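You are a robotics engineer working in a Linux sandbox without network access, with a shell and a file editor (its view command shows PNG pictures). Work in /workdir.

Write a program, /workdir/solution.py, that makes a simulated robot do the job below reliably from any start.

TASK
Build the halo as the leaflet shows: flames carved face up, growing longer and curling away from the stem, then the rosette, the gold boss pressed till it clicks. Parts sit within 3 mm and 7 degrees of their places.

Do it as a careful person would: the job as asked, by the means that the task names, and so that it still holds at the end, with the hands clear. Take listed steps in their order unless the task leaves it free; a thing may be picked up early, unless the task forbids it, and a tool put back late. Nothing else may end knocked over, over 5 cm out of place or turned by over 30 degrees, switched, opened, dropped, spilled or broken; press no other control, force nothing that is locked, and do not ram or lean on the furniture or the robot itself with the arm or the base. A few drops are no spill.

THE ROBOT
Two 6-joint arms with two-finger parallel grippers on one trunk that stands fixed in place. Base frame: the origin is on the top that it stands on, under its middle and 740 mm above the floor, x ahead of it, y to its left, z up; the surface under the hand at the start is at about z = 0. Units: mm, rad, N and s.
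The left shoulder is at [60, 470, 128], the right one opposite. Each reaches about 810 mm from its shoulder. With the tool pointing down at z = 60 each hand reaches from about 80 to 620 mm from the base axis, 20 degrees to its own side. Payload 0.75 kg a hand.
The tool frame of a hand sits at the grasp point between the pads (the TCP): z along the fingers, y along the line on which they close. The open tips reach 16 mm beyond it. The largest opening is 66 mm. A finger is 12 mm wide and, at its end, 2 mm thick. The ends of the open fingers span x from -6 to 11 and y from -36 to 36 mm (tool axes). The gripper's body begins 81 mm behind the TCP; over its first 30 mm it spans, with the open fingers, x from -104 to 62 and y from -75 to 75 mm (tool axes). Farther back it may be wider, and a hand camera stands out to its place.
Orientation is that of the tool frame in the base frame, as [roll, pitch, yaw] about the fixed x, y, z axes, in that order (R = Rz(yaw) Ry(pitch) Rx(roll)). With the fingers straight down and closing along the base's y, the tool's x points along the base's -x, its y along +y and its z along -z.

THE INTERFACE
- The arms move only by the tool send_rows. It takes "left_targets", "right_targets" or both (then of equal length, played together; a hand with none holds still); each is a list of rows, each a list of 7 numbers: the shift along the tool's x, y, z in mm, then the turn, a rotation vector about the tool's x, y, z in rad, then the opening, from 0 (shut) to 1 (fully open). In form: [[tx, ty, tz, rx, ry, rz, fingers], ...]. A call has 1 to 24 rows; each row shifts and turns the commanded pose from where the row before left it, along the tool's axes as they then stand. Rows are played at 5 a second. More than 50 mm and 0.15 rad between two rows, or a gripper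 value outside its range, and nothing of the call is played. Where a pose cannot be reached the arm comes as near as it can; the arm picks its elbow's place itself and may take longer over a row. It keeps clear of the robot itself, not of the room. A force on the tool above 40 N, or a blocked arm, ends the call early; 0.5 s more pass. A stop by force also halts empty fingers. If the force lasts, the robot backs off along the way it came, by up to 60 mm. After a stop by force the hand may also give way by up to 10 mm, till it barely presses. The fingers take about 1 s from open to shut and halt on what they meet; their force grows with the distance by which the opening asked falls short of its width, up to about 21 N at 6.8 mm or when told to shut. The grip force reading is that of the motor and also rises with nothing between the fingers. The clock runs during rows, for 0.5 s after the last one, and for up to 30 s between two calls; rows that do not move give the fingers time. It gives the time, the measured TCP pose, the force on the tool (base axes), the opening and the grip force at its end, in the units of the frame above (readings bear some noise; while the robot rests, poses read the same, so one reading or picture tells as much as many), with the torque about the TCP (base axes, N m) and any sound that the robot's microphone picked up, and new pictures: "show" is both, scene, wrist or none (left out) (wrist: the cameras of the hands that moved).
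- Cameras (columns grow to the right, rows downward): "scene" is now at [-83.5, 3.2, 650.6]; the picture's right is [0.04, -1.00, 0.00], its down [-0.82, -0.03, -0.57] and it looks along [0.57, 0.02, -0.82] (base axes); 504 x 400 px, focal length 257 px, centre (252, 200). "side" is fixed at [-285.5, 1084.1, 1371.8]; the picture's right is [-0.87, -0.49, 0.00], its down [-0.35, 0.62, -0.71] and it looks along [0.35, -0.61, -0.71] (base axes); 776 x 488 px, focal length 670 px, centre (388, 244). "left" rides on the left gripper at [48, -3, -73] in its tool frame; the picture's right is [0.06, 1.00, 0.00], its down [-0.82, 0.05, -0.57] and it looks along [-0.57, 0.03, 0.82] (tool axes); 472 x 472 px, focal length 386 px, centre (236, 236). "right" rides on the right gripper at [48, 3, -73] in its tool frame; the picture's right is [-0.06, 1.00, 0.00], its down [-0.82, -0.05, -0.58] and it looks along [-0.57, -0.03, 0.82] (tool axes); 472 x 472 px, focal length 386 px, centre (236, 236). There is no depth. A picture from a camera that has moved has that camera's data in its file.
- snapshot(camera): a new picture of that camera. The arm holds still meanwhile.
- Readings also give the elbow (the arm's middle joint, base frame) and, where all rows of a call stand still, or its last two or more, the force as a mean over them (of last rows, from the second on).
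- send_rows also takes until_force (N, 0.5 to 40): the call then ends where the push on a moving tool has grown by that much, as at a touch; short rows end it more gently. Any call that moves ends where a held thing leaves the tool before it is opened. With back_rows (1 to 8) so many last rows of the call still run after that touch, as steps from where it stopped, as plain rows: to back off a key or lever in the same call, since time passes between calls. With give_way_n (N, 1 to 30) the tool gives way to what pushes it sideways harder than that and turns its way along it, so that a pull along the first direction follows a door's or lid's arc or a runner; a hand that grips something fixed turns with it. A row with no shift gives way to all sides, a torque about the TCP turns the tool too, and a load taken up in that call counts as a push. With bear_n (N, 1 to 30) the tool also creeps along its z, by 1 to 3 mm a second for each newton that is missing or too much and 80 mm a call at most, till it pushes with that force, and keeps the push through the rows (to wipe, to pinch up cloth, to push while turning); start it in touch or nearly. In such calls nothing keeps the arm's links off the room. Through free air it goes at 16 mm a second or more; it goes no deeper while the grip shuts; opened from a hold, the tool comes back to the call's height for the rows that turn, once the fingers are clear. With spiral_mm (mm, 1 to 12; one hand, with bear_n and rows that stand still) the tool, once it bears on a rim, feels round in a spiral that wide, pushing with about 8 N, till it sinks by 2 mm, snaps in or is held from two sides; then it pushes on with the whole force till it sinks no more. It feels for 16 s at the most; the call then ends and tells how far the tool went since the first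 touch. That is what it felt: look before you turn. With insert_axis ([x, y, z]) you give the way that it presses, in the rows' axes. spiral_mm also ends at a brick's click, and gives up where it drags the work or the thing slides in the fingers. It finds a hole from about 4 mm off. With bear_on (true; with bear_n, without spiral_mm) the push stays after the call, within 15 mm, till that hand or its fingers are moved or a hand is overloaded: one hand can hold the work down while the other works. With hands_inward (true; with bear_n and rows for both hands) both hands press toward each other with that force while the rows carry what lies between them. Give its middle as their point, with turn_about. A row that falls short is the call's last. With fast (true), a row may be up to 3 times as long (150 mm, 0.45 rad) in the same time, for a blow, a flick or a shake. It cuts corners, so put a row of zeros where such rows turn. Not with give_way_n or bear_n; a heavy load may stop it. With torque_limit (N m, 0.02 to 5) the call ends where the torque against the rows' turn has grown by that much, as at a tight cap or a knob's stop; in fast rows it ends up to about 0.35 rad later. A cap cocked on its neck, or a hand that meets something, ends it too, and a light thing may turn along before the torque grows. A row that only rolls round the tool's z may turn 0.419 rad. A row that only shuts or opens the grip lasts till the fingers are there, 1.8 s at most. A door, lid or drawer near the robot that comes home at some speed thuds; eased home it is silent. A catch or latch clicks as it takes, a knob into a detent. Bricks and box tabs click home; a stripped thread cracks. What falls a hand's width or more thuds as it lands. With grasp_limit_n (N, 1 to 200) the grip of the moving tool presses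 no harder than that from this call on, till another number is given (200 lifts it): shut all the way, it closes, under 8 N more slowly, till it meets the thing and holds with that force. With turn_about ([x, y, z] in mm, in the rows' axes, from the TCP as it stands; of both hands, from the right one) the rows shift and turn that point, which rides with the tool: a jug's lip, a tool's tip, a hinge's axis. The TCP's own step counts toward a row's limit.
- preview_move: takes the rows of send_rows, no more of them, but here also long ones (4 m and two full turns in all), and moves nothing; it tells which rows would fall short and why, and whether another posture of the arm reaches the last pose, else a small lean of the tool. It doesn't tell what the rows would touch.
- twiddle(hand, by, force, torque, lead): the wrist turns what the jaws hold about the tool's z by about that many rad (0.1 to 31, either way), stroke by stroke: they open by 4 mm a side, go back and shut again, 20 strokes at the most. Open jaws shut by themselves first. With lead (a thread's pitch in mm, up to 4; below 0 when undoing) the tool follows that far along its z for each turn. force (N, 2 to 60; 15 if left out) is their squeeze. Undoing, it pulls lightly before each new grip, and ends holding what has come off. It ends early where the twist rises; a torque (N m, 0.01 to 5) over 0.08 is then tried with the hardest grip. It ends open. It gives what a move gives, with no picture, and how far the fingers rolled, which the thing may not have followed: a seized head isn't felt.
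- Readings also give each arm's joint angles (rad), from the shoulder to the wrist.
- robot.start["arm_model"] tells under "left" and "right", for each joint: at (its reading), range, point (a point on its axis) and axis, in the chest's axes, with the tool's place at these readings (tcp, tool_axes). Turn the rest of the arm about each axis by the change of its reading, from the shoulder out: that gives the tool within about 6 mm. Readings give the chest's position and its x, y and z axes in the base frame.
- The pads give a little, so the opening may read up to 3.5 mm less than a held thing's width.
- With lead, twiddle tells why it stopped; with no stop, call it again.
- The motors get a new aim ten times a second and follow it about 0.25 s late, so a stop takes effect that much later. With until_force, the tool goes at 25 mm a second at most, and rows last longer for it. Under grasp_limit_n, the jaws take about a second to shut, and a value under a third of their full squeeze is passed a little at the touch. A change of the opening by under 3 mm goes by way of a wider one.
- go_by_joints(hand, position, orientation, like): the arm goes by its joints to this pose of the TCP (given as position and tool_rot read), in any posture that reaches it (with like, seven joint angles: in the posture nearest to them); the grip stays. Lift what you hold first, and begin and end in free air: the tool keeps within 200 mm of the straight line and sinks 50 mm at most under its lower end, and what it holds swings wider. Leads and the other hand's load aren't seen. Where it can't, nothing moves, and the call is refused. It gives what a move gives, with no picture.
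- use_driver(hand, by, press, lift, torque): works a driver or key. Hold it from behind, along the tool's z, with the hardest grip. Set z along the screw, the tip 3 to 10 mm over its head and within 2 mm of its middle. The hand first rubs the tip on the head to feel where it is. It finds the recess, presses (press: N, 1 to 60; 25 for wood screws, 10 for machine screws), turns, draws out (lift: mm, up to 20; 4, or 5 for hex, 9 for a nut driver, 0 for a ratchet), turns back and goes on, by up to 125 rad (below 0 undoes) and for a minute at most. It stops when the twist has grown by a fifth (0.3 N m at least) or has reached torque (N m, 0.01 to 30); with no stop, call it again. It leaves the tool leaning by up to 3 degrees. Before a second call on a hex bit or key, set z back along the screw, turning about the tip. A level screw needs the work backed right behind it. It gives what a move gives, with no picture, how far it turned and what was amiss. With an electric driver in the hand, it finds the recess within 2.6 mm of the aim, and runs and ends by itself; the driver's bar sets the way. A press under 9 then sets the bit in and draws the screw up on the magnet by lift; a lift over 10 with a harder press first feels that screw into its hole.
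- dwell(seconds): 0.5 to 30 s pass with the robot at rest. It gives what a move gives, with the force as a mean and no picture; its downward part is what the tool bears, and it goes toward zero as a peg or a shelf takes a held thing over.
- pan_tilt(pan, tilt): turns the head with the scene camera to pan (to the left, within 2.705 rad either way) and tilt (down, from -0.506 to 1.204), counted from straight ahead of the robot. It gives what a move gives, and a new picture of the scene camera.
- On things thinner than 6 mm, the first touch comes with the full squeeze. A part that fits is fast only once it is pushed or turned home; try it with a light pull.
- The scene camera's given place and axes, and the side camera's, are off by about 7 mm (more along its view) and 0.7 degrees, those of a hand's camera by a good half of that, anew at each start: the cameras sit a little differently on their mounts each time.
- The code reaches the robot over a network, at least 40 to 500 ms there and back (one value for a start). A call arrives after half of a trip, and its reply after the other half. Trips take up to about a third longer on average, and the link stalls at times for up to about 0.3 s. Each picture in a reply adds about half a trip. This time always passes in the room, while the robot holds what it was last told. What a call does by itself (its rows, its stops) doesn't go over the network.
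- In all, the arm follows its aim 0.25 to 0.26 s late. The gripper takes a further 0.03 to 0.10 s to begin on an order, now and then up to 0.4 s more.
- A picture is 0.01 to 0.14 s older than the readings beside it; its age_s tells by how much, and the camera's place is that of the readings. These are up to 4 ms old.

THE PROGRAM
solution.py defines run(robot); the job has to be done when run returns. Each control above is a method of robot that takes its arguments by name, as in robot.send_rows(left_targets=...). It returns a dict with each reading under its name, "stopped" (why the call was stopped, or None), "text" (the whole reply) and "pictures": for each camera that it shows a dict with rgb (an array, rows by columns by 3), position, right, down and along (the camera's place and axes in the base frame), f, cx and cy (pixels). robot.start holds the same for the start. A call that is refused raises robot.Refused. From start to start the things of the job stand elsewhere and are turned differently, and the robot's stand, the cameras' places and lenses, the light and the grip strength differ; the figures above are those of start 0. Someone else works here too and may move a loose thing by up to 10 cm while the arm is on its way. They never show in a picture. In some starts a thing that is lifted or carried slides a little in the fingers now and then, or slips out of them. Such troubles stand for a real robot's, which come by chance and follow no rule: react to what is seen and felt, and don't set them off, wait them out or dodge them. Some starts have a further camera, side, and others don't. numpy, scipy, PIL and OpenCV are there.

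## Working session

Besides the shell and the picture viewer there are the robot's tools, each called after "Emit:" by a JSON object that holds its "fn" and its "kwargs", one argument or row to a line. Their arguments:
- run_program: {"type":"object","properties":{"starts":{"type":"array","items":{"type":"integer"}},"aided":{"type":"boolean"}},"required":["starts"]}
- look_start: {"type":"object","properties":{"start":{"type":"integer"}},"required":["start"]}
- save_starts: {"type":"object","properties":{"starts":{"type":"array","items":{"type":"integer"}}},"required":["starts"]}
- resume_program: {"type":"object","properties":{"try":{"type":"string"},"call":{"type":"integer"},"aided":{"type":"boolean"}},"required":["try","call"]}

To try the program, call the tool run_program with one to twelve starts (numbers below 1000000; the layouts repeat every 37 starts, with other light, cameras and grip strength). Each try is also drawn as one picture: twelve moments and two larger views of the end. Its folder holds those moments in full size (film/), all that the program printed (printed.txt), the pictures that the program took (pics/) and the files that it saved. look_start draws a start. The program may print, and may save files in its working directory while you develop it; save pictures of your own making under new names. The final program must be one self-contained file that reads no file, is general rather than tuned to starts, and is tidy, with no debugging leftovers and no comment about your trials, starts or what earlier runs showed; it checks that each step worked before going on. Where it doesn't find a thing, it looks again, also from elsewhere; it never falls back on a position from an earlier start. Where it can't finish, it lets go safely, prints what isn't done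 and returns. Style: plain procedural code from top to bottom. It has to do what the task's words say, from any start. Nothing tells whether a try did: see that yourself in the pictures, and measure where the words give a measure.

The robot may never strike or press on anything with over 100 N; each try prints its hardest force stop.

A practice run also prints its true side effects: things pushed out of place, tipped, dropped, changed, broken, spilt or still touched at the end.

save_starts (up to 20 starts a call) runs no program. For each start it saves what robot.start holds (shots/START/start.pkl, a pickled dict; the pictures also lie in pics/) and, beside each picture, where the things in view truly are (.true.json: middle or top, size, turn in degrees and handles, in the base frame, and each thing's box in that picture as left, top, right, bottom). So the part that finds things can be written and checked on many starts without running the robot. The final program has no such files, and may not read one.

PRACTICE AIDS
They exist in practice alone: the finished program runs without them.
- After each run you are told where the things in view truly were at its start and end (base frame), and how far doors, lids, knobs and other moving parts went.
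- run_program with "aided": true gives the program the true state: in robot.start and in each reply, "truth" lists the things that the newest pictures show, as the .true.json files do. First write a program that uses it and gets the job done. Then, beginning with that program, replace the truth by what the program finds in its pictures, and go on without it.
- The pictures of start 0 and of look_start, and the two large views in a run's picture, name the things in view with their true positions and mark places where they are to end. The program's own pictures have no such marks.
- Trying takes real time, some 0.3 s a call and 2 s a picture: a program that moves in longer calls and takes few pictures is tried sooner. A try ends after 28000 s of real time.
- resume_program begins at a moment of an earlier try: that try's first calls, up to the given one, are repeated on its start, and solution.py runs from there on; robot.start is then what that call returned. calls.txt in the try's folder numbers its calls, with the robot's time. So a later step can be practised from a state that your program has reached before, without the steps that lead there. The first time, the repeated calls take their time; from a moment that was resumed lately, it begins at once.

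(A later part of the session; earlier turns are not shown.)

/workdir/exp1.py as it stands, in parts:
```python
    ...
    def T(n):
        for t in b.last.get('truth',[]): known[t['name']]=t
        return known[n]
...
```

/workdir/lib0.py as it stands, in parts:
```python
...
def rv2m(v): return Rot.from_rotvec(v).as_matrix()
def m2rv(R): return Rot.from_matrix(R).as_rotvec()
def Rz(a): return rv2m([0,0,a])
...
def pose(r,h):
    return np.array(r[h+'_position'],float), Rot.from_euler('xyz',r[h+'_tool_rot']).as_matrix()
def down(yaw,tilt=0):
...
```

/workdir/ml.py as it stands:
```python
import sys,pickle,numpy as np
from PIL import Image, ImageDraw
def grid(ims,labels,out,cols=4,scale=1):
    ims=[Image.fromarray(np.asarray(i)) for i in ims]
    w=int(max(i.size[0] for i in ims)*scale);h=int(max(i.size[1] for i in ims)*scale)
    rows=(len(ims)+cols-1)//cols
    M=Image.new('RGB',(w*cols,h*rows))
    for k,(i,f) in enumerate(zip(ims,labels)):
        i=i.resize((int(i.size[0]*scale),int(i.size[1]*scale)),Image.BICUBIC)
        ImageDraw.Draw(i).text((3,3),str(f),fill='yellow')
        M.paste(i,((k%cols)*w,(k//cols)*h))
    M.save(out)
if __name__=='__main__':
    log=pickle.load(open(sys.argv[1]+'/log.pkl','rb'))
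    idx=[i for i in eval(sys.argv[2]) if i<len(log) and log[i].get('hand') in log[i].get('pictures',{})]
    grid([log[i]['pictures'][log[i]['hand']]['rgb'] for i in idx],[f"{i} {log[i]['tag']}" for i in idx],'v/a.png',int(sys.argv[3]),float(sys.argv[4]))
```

View /workdir/v/a.png

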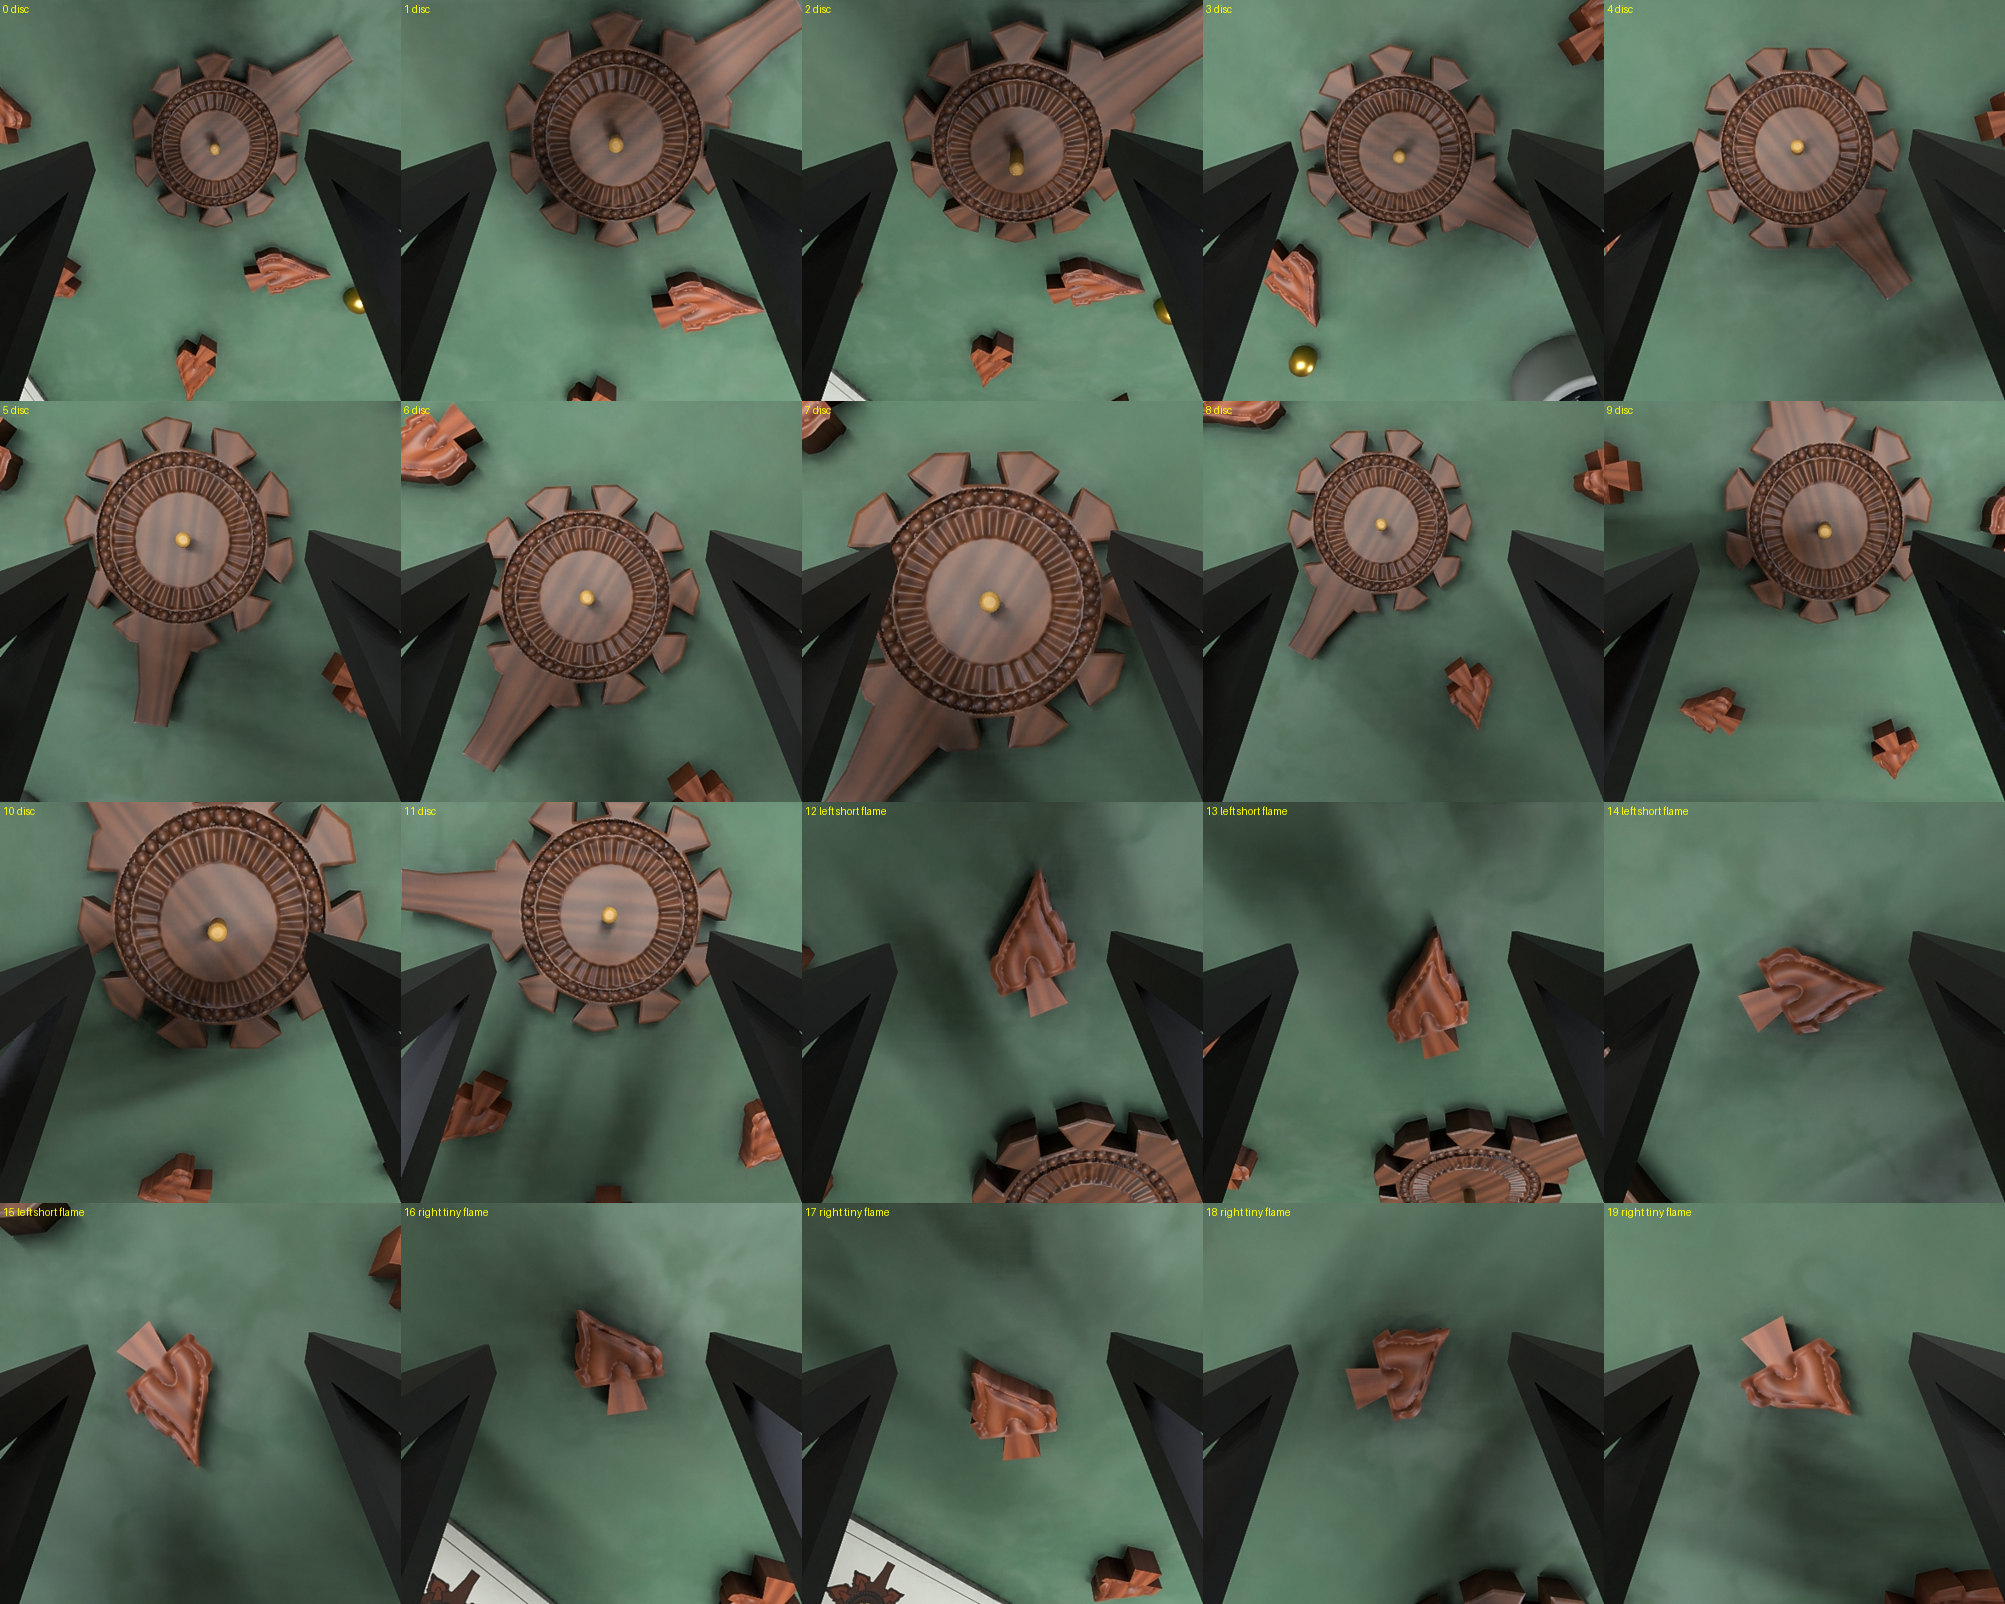

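```bash
cd /workdir; python3 - <<'E'
import pickle,numpy as np
from ml import grid
log=pickle.load(open('runs/004_start30/log.pkl','rb'))
g=lambda i:log[i]['pictures'][log[i]['hand']]['rgb']
grid([g(7)[30:266,110:346],g(12)[236:,180:416],g(12)[50:286,160:396],g(25)[100:336,118:354]],[7,12,12,25],'v/a.png',2,3.6)
E
```

```text
(no output)
```

View /workdir/v/a.png

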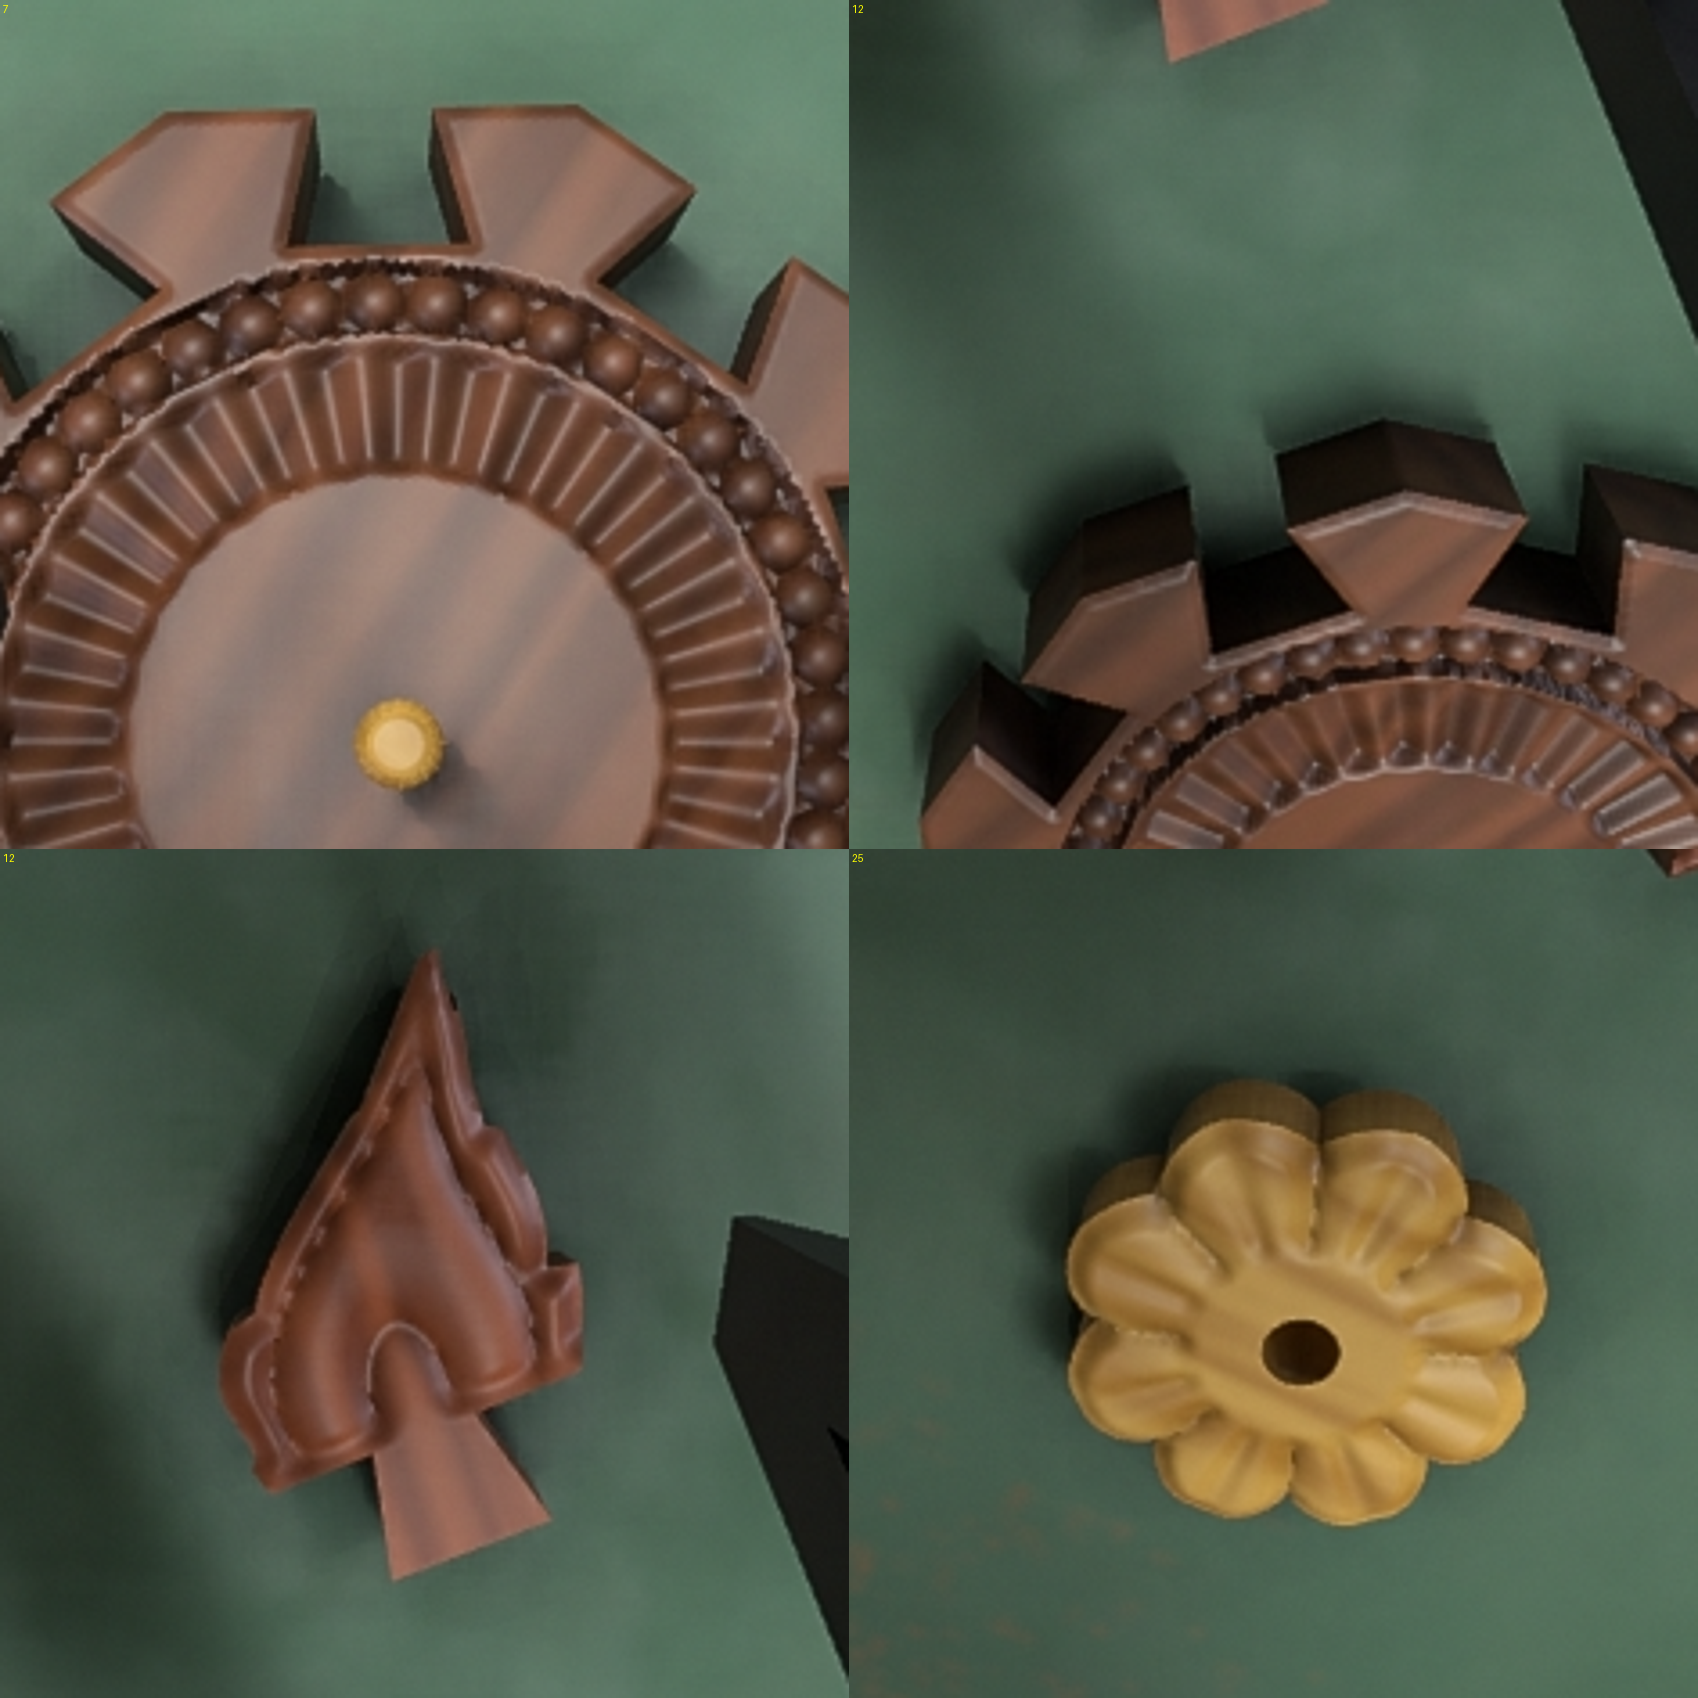

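```bash
cd /workdir; cat > vis0.py <<'E'
import numpy as np, cv2, pickle
from lib0 import *
def prism(poly,h,step=1.5,z0=0.):
    poly=np.asarray(poly,float); nxt=np.roll(poly,-1,0)
    P=[];T=[];info=[]
    for i,(a,b) in enumerate(zip(poly,nxt)):
        L=np.linalg.norm(b-a); n=max(1,int(round(L/step))); t=(b-a)/L
        for k in range(n):
            f=(k+.5)/n; q=a+(b-a)*f
            for z in (z0,h):
                P.append([q[0],q[1],z]);T.append([t[0],t[1],0]);info.append((i,f,(z-z0)/(h-z0)))
        u=a-poly[i-1]; u/=np.linalg.norm(u)
        if u[0]*t[1]-u[1]*t[0]>0.3:
            n=int((h-z0)/step)
            for k in range(1,n):
                P.append([a[0],a[1],z0+(h-z0)*k/n]);T.append([0,0,1]);info.append((i,0,k/n))
    return dict(poly=poly,h=h,z0=z0,P=np.array(P),T=np.array(T,float),info=np.array(info))
def proj(K,X):
    return np.stack([K[0]*X[...,0]/X[...,2]+K[1],K[0]*X[...,1]/X[...,2]+K[2]],-1)
def mask_of(m,R,t,K,shape,ss=2):
    M=np.zeros((shape[0]*ss,shape[1]*ss),np.uint8)
    pl=m['poly']; lv=[]
    for z in (m['z0'],m['h']):
        X=np.c_[pl,np.full(len(pl),z)]@R.T+t
        X[:,2]=np.maximum(X[:,2],5)
        u=np.round(((proj(K,X)+.5)*ss-.5)*16).astype(np.int32); lv.append(u)
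        cv2.fillPoly(M,[u],1,shift=4)
    Q=np.stack([lv[0],np.roll(lv[0],-1,0),np.roll(lv[1],-1,0),lv[1]],1)
    for q in Q: cv2.fillConvexPoly(M,q,1,shift=4)
    return M
def at(M,u,ss=1,out=0):
    i=np.round((u+.5)*ss-.5).astype(int)
    ok=(i[...,0]>=0)&(i[...,1]>=0)&(i[...,0]<M.shape[1])&(i[...,1]<M.shape[0])
    return np.where(ok,M[np.clip(i[...,1],0,M.shape[0]-1),np.clip(i[...,0],0,M.shape[1]-1)],out)
def contour(m,R,t,K,shape):
    X=m['P']@R.T+t; u=proj(K,X); d=proj(K,X+0.1*m['T']@R.T)-u
    ln=np.linalg.norm(d,axis=1); d/=ln[:,None]+1e-12; n=np.c_[d[:,1],-d[:,0]]
    M=mask_of(m,R,t,K,shape)
    a=at(M,u+1.0*n,2,1);b=at(M,u-1.0*n,2,1)
    n=np.where((a>b)[:,None],-n,n)
    ok=(a!=b)&(at(M,u+3*n,2,1)==0)&(at(M,u-2.5*n,2,0)==1)&(ln>0.3*0.1*K[0]/X[:,2])&(X[:,2]>5)
    ok&=(u>4).all(1)&(u[:,0]<shape[1]-5)&(u[:,1]<shape[0]-5)
    return np.flatnonzero(ok),u[ok],n[ok]
def green(c): return (c[...,1]-c[...,0])/(c[...,1]+c[...,0]+12)
def edges(img,u,n,L):
    s=np.arange(-L-3,L+3.01,.5); d=np.c_[-n[:,1],n[:,0]]
    pr=0
    for k in (-1,0,1):
        q=(u[:,None]+s[None,:,None]*n[:,None]+k*d[:,None]).astype(np.float32)
        pr=pr+cv2.remap(img,q[...,0],q[...,1],cv2.INTER_LINEAR,borderMode=cv2.BORDER_REPLICATE)/3
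    g=green(pr); k=len(s)-12
    ci=(pr[:,0:k]+pr[:,1:k+1]+pr[:,2:k+2])/3; co=(pr[:,10:k+10]+pr[:,11:k+11]+pr[:,12:k+12])/3
    gi=green(ci);go=green(co)
    gr=np.linalg.norm(pr[:,7:k+7]-pr[:,5:k+5],axis=2)
    ok=(gi<0.0)&(go>0.035)
    sc=np.where(ok,gr*np.exp(-.5*(s[6:k+6]/(L*.8))**2),0)
    j=sc.argmax(1); r=np.arange(len(u))
    a=ci[r,j];b=co[r,j];w=b-a
    win=pr[r[:,None],j[:,None]+np.arange(13)]@np.eye(3)
    lum=np.einsum('nkc,nc->nk',win,w)/np.linalg.norm(w,axis=1)[:,None].clip(1e-6)
    gd=np.clip(np.diff(lum,axis=1),0,None)[:,2:10]**2
    off=(gd*(np.arange(8)-3.5)*.5).sum(1)/(gd.sum(1)+1e-9)
    e=s[j+6]+off
    con=np.linalg.norm(w,axis=1)
    wt=np.where(sc[r,j]>0,np.clip(con/30,0,1),0)
    return e,wt,a,b
def jac(K,X,n,c):
    g=np.c_[n[:,0]*K[0]/X[:,2],n[:,1]*K[0]/X[:,2],-K[0]*(n[:,0]*X[:,0]+n[:,1]*X[:,1])/X[:,2]**2]
    return np.c_[g,np.cross(X-c,g)]
def fit(img,m,R,t,K,Ls=(14,10,6,4,3,2,2),sig=(30,0.1),hide=None):
    R0,t0=R.copy(),t.copy()
    for L in Ls:
        i,u,n=contour(m,R,t,K,img.shape)
        e,w,a,b=edges(img,u,n,L)
        if hide is not None: w=w*(at(hide,u)==0)
        q=u+e[:,None]*n
        for it in range(4):
            X=m['P'][i]@R.T+t; r=((q-proj(K,X))*n).sum(1)
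            J=jac(K,X,n,t); sc=max(L/4,.4)/(1+it/2)+.15; W=w/(1+(r/sc)**2)**2/ (0.5**2)
            pri=np.diag(1/np.repeat(sig,3)**2); x=np.r_[t-t0,m2rv(R@R0.T)]
            H=J.T@(J*W[:,None])+pri
            dx=np.linalg.solve(H,J.T@(W*r)-pri@x)
            t=t+dx[:3];R=rv2m(dx[3:])@R
    return dict(R=R,t=t,i=i,q=q,n=n,w=w,r=r,H=H,u=u)
def cam(pic):
    return np.array([pic['right'],pic['down'],pic['along']]).T,np.array(pic['position']),(pic['f'],pic['cx']-.5,pic['cy']-.5)
def draw(img,f,sc=3):
    o=cv2.resize(img.astype(np.uint8),None,fx=sc,fy=sc,interpolation=cv2.INTER_CUBIC)
    for q,w,r,n in zip(f['q'],f['w'],f['r'],f['n']):
        p=((q-r*n if w>0 else q)+.5)*sc-.5
        if w>0: cv2.circle(o,(int(round(p[0])),int(round(p[1]))),1,(0,255,255) if abs(r)<.6 else (255,0,255),-1)
    return o
def fingers(img):
    g=cv2.GaussianBlur(img,(0,0),2)
    m=((abs(green(g))<0.045)&(g.max(2)<70)).astype(np.uint8)
    m=cv2.morphologyEx(m,cv2.MORPH_OPEN,np.ones((9,9)))
    n,lab,st,_=cv2.connectedComponentsWithStats(m)
    keep=[k for k in range(1,n) if st[k,4]>3000 and (st[k,0]==0 or st[k,0]+st[k,2]==img.shape[1])]
    return cv2.dilate(np.isin(lab,keep).astype(np.uint8),np.ones((13,13)))
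def disc_poly(p):
    a,th,m,b,d,s1,y1,s2,y2,s3,y3,s4,y4=p[:13]; th=np.radians(th)
    pts=[]
    for k in range(-4,5):
        c,s=np.cos(k*th),np.sin(k*th); Q=np.array([[c,-s],[s,c]])
        for q in [(a,-a*np.tan(th/2)),(a,-m),(a-d,-b),(a-d,b),(a,m)]: pts.append(Q@q)
    pts.append(Q@(a,p[13])); pts[0]=pts[-1]*[1,-1]
    st=[(-y1,s1),(-y2,s2),(-y3,s3),(-y4,s4)]
    pts+=st+[(x,-y) for x,y in st[::-1]]
    return np.array(pts)
DP=[66,33.5,6,9.2,13.8,20,64,18,76,10,94,10,116,20]
E
cat > t1.py <<'E'
from vis0 import *
from ml import grid
log=pickle.load(open('runs/004_start30/log.pkl','rb'))
m=prism(disc_poly(DP),16)
a=np.radians(-77+90); Rw=Rz(a); tw=np.array([221+22.5*np.cos(a),-49+22.5*np.sin(a),0])
ims=[]
for i in (3,5,7,11):
    pic=log[i]['pictures']['right'];img=pic['rgb'].astype(np.float32);C,c,K=cam(pic)
    R=C.T@Rw;t=C.T@(tw-c)
    f=fit(img,m,R,t,K,Ls=(30,25,20,14,10,6,4,3,2,2),hide=fingers(img))
    print(i,f['t']-t,np.degrees(m2rv(f['R']@R.T)))
    o=draw(img,f,2)
    cv2.polylines(o,[np.round((proj(K,np.c_[m['poly'],np.full(len(m['poly']),16)]@f['R'].T+f['t'])+.5)*2-.5).astype(np.int32)],True,(255,255,0))
    ims.append(o)
grid(ims,'abcd','v/a.png',2,.9)
E
python3 t1.py
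```

```text
3 [-0.2   8.44 -2.85] [ -0.02 -10.04  -4.06]
5 [-8.21  9.44 -3.98] [6.03 2.49 1.22]
7 [-7.89  2.4   1.48] [ 7.65 -1.01  1.56]
11 [ 1.11 -7.25 -3.52] [ 8.67 10.04  5.14]
```

View /workdir/v/a.png

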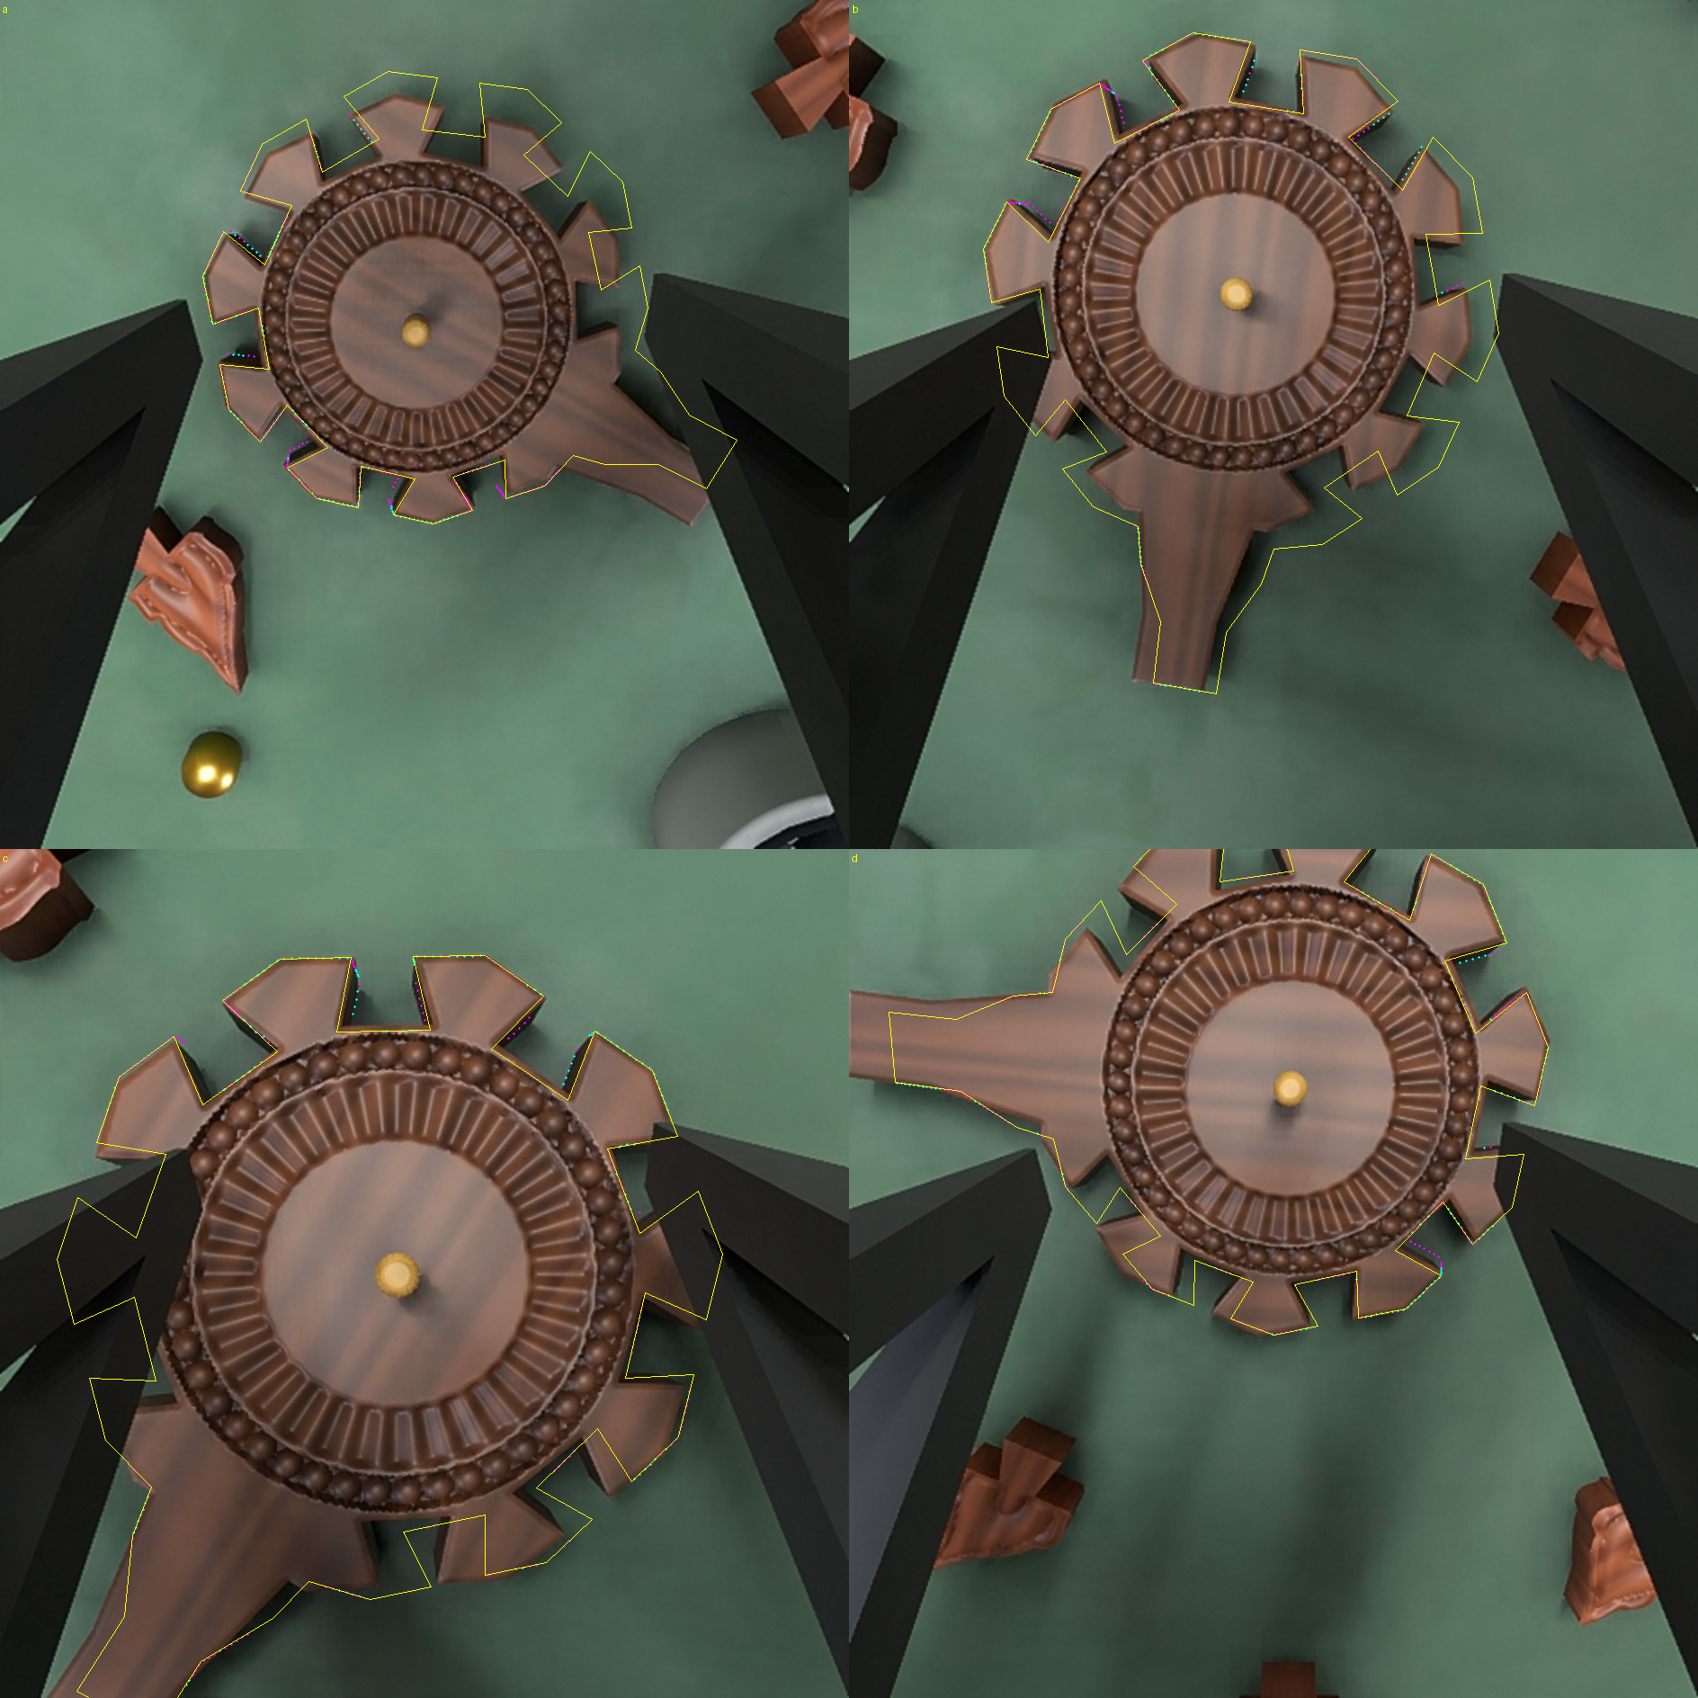

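```bash
cd /workdir; cat >> vis0.py <<'E'
def coarse(img,m,R,t,K,hide,rng=40,angles=(0,),scales=(1,)):
    g=green(cv2.GaussianBlur(img,(0,0),1))
    s=np.clip(-g/0.04+0.3,-1,1).astype(np.float32); s[hide>0]=0
    sp=cv2.copyMakeBorder(s,rng,rng,rng,rng,cv2.BORDER_CONSTANT,value=0)
    best=None
    c=np.r_[m['poly'].mean(0),m['h']]
    for a in angles:
      for sc in scales:
        R1=R@Rz(a); t1=(R@c+t)*sc-R1@c
        M=mask_of(m,R1,t1,K,img.shape,1)
        ring=cv2.dilate(M,np.ones((15,15)))-M; inner=M-cv2.erode(M,np.ones((15,15)))
        T=inner.astype(np.float32)-ring
        sco=cv2.matchTemplate(sp,T,cv2.TM_CCORR)/(inner.sum()+ring.sum())
        _,v,_,loc=cv2.minMaxLoc(sco)
        if best is None or v>best[0]:
            X=R1@c+t1; d=(np.array(loc)-rng)/K[0]*X[2]
            best=(v,R1,t1+[d[0],d[1],0])
    return best
E
cat > ba_disc.py <<'E'
from vis0 import *
from ml import grid
from scipy.optimize import least_squares
log=pickle.load(open('runs/004_start30/log.pkl','rb'))
p=np.array([66,35,6,9.2,13.8,20,62,17,76,10,94,10,116,20,16,0.])
a=np.radians(-77+90); Rw=Rz(a); tw=np.array([221+22.5*np.cos(a),-49+22.5*np.sin(a),0])
V=[]
m=prism(disc_poly(p),16)
for i in list(range(14)):
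    pic=log[i]['pictures']['right'];img=pic['rgb'].astype(np.float32);C,c,K=cam(pic)
    R=C.T@Rw;t=C.T@(tw-c);hide=fingers(img)
    _,R1,t1=coarse(img,m,R,t,K,hide,angles=np.radians([-6,-4,-2,0,2,4,6]),scales=(.96,1,1.04))
    V.append(dict(i=i,img=img,K=K,R0=R,t0=t,R=R1,t=t1,hide=hide))
def pts(p,info):
    pl=disc_poly(p); k=info[:,0].astype(int)
    return np.c_[pl[k]+(np.roll(pl,-1,0)[k]-pl[k])*info[:,1:2],info[:,2]*p[14]]
for it in range(7):
    m=prism(disc_poly(p),p[14])
    for v in V:
        f=fit(v['img'],m,v['R'],v['t'],v['K'],Ls=(8,6,4) if it<2 else (4,3,2) if it<5 else (2,),sig=(10,.05),hide=v['hide']); v['f']=f; v['R']=f['R'];v['t']=f['t']
    def res(x):
        o=[]
        for k,v in enumerate(V):
            f=v['f'];d=x[16+6*k:22+6*k]
            X=pts(x[:16],m['info'][f['i']])@(rv2m(d[3:])@v['R']).T+v['t']+d[:3]
            o.append((((f['q']-proj(v['K'],X))*f['n']).sum(1)-x[15])*np.sqrt(f['w']))
        o.append([(x[0]+x[12]-182)*100]);o.append((x[5:13]-p[5:13])*.1)
        return np.concatenate(o)
    s=least_squares(res,np.r_[p,np.zeros(6*len(V))],loss='cauchy',f_scale=1 if it<3 else .4,max_nfev=12,x_scale='jac')
    p=s.x[:16]
    for k,v in enumerate(V):
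        d=s.x[16+6*k:22+6*k];v['R']=rv2m(d[3:])@v['R'];v['t']=v['t']+d[:3]
    print(p,np.median(abs(s.fun[s.fun!=0])))
print(np.ptp(disc_poly(p),axis=0))
for v in V:
    pic=log[v['i']]['pictures']['right'];C,c,K=cam(pic)
    Ct=Rw@v['R'].T; ct=tw-Ct@v['t']
    print(v['i'],ct-c,np.degrees(m2rv(Ct@C.T)),log[v['i']]['right_joint angles'],np.sqrt(np.diag(np.linalg.inv(v['f']['H'])))*[1,1,1,57,57,57])
grid([draw(V[i]['img'],V[i]['f'],2) for i in (0,5,7,12)],'abcd','v/a.png',2,.8)
pickle.dump(p,open('disc.pkl','wb'))
E
time python3 ba_disc.py
```

```text
[ 65.17  35.87   5.75   9.1   14.05  17.4   65.    15.15  75.52  11.48  93.72  11.36 116.83  17.49  15.38  -0.82] 0.34274662610304396
[ 65.1   35.99   5.77   9.41  14.09  16.89  66.09  15.15  74.71  11.32  94.9   11.34 116.9   19.26  15.64  -0.64] 0.2577293614742664
[ 65.06  36.     5.82   9.52  14.11  16.92  65.46  15.57  72.28  11.19  95.35  11.35 116.94  21.48  15.63  -0.51] 0.2368493554131339
[ 65.    36.     5.93   9.52  14.06  16.9   65.11  15.77  70.66  11.1   95.23  11.21 117.    21.29  15.42  -0.27] 0.18451896338763002
[ 64.98  36.     5.91   9.51  14.06  16.92  65.09  15.89  70.    11.12  95.12  11.15 117.02  21.33  15.45  -0.3 ] 0.1832734047671754
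[ 64.98  36.     5.92   9.52  14.07  16.91  65.08  15.84  70.28  11.09  95.19  11.18 117.02  21.3   15.44  -0.29] 0.18429439185883945
[ 64.97  36.     5.93   9.54  14.07  16.89  65.07  15.62  71.4   11.08  95.17  11.17 117.03  21.29  15.42  -0.26] 0.18444507481113726
[182.   136.63]
0 [ 5.36 -2.63  3.82] [-1.79  0.45  2.08] [1.168, 0.613, 0.0, 0.826, -0.007, 2.009, -0.002] [0.04 0.05 0.13 0.22 0.22 0.07]
1 [ 1.91 -0.64  3.42] [-2.39 -0.37  2.44] [1.168, 0.642, 0.0, 0.99, -0.007, 1.806, -0.002] [0.02 0.03 0.06 0.11 0.14 0.04]
2 [ 1.9  -1.53  2.64] [-2.7  -1.06  3.02] [1.169, 0.307, 0.0, 1.525, -0.009, 1.33, 0.002] [0.02 0.03 0.08 0.07 0.09 0.04]
3 [1.93 3.15 5.41] [-3.4  -0.95  2.08] [1.278, 0.471, 0.0, 1.196, -0.271, 1.621, -1.075] [0.03 0.03 0.11 0.18 0.18 0.03]
4 [1.2  4.01 6.01] [-3.35 -1.43  1.72] [1.426, 0.463, 0.0, 1.299, -0.49, 1.534, -1.281] [0.03 0.03 0.08 0.13 0.16 0.02]
5 [-0.08  4.53  2.87] [-3.53 -2.27  2.33] [1.353, 0.197, 0.0, 1.744, -0.442, 0.986, -2.012] [0.02 0.03 0.06 0.1  0.13 0.02]
6 [-1.73  4.36  0.31] [-3.59 -2.66  2.37] [1.272, 0.124, 0.0, 1.897, -0.443, 0.634, -2.396] [0.02 0.02 0.07 0.11 0.13 0.02]
7 [-2.36  4.62  0.52] [-3.3  -2.77  2.57] [1.269, 0.201, 0.0, 1.991, -0.593, 0.464, -2.229] [0.02 0.02 0.04 0.08 0.08 0.02]
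8 [-6.06 15.23  0.91] [-6.   -3.41  2.59] [1.269, 0.049, 0.0, 1.744, -0.239, 0.976, -2.606] [0.04 0.05 0.11 0.22 0.22 0.05]
9 [ 0.52 -2.77 -0.37] [-1.75 -0.6   3.02] [1.054, 0.473, 0.0, 1.192, 0.257, 1.623, 1.079] [0.03 0.03 0.09 0.19 0.21 0.07]
10 [-2.9  -2.46 -1.88] [-1.83 -1.09  3.55] [1.031, 0.456, 0.0, 1.415, 0.295, 1.339, 1.382] [0.02 0.02 0.05 0.09 0.12 0.04]
11 [-4.51  0.34 -3.  ] [-2.24 -1.38  3.75] [0.984, 0.194, 0.0, 1.744, 0.421, 0.984, 2.016] [0.03 0.03 0.06 0.14 0.14 0.04]
12 [ 3.08 -2.1   3.72] [-2.   -0.11  3.59] [1.075, 0.178, 0.0, 1.913, -0.003, 1.34, 0.005] [0.09 0.15 0.35 0.32 0.21 0.09]
13 [ 2.43 -2.63  3.05] [-2.51 -0.53  3.81] [1.079, -0.101, 0.0, 2.267, -0.009, 0.99, 0.007] [0.05 0.16 0.16 0.18 0.1  0.06]
real	1m41.022s
user	1m55.431s
sys	0m1.911s
```

View /workdir/v/a.png

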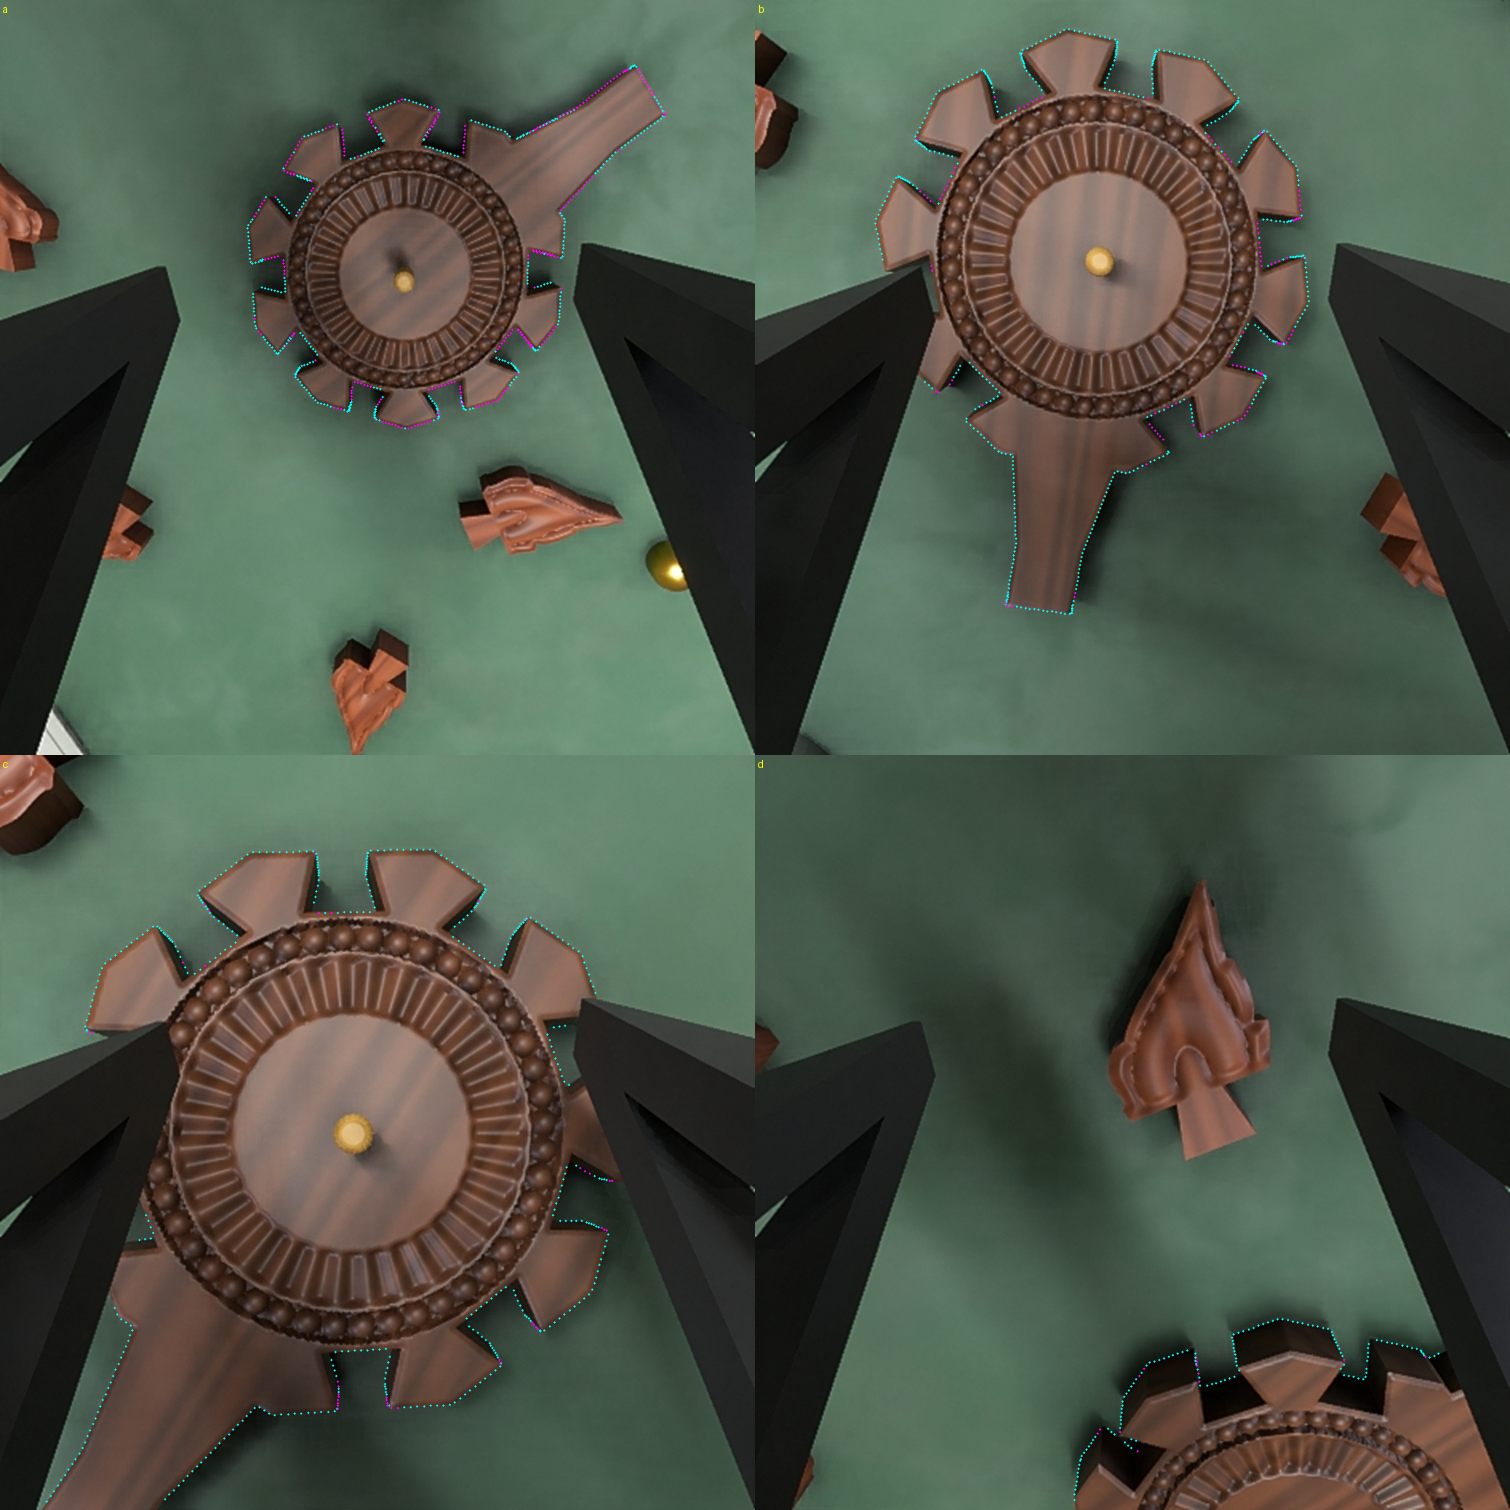

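```bash
cd /workdir; python3 ml.py runs/004_start30 "range(20,61)" 8 0.5
```

```text
(no output)
```

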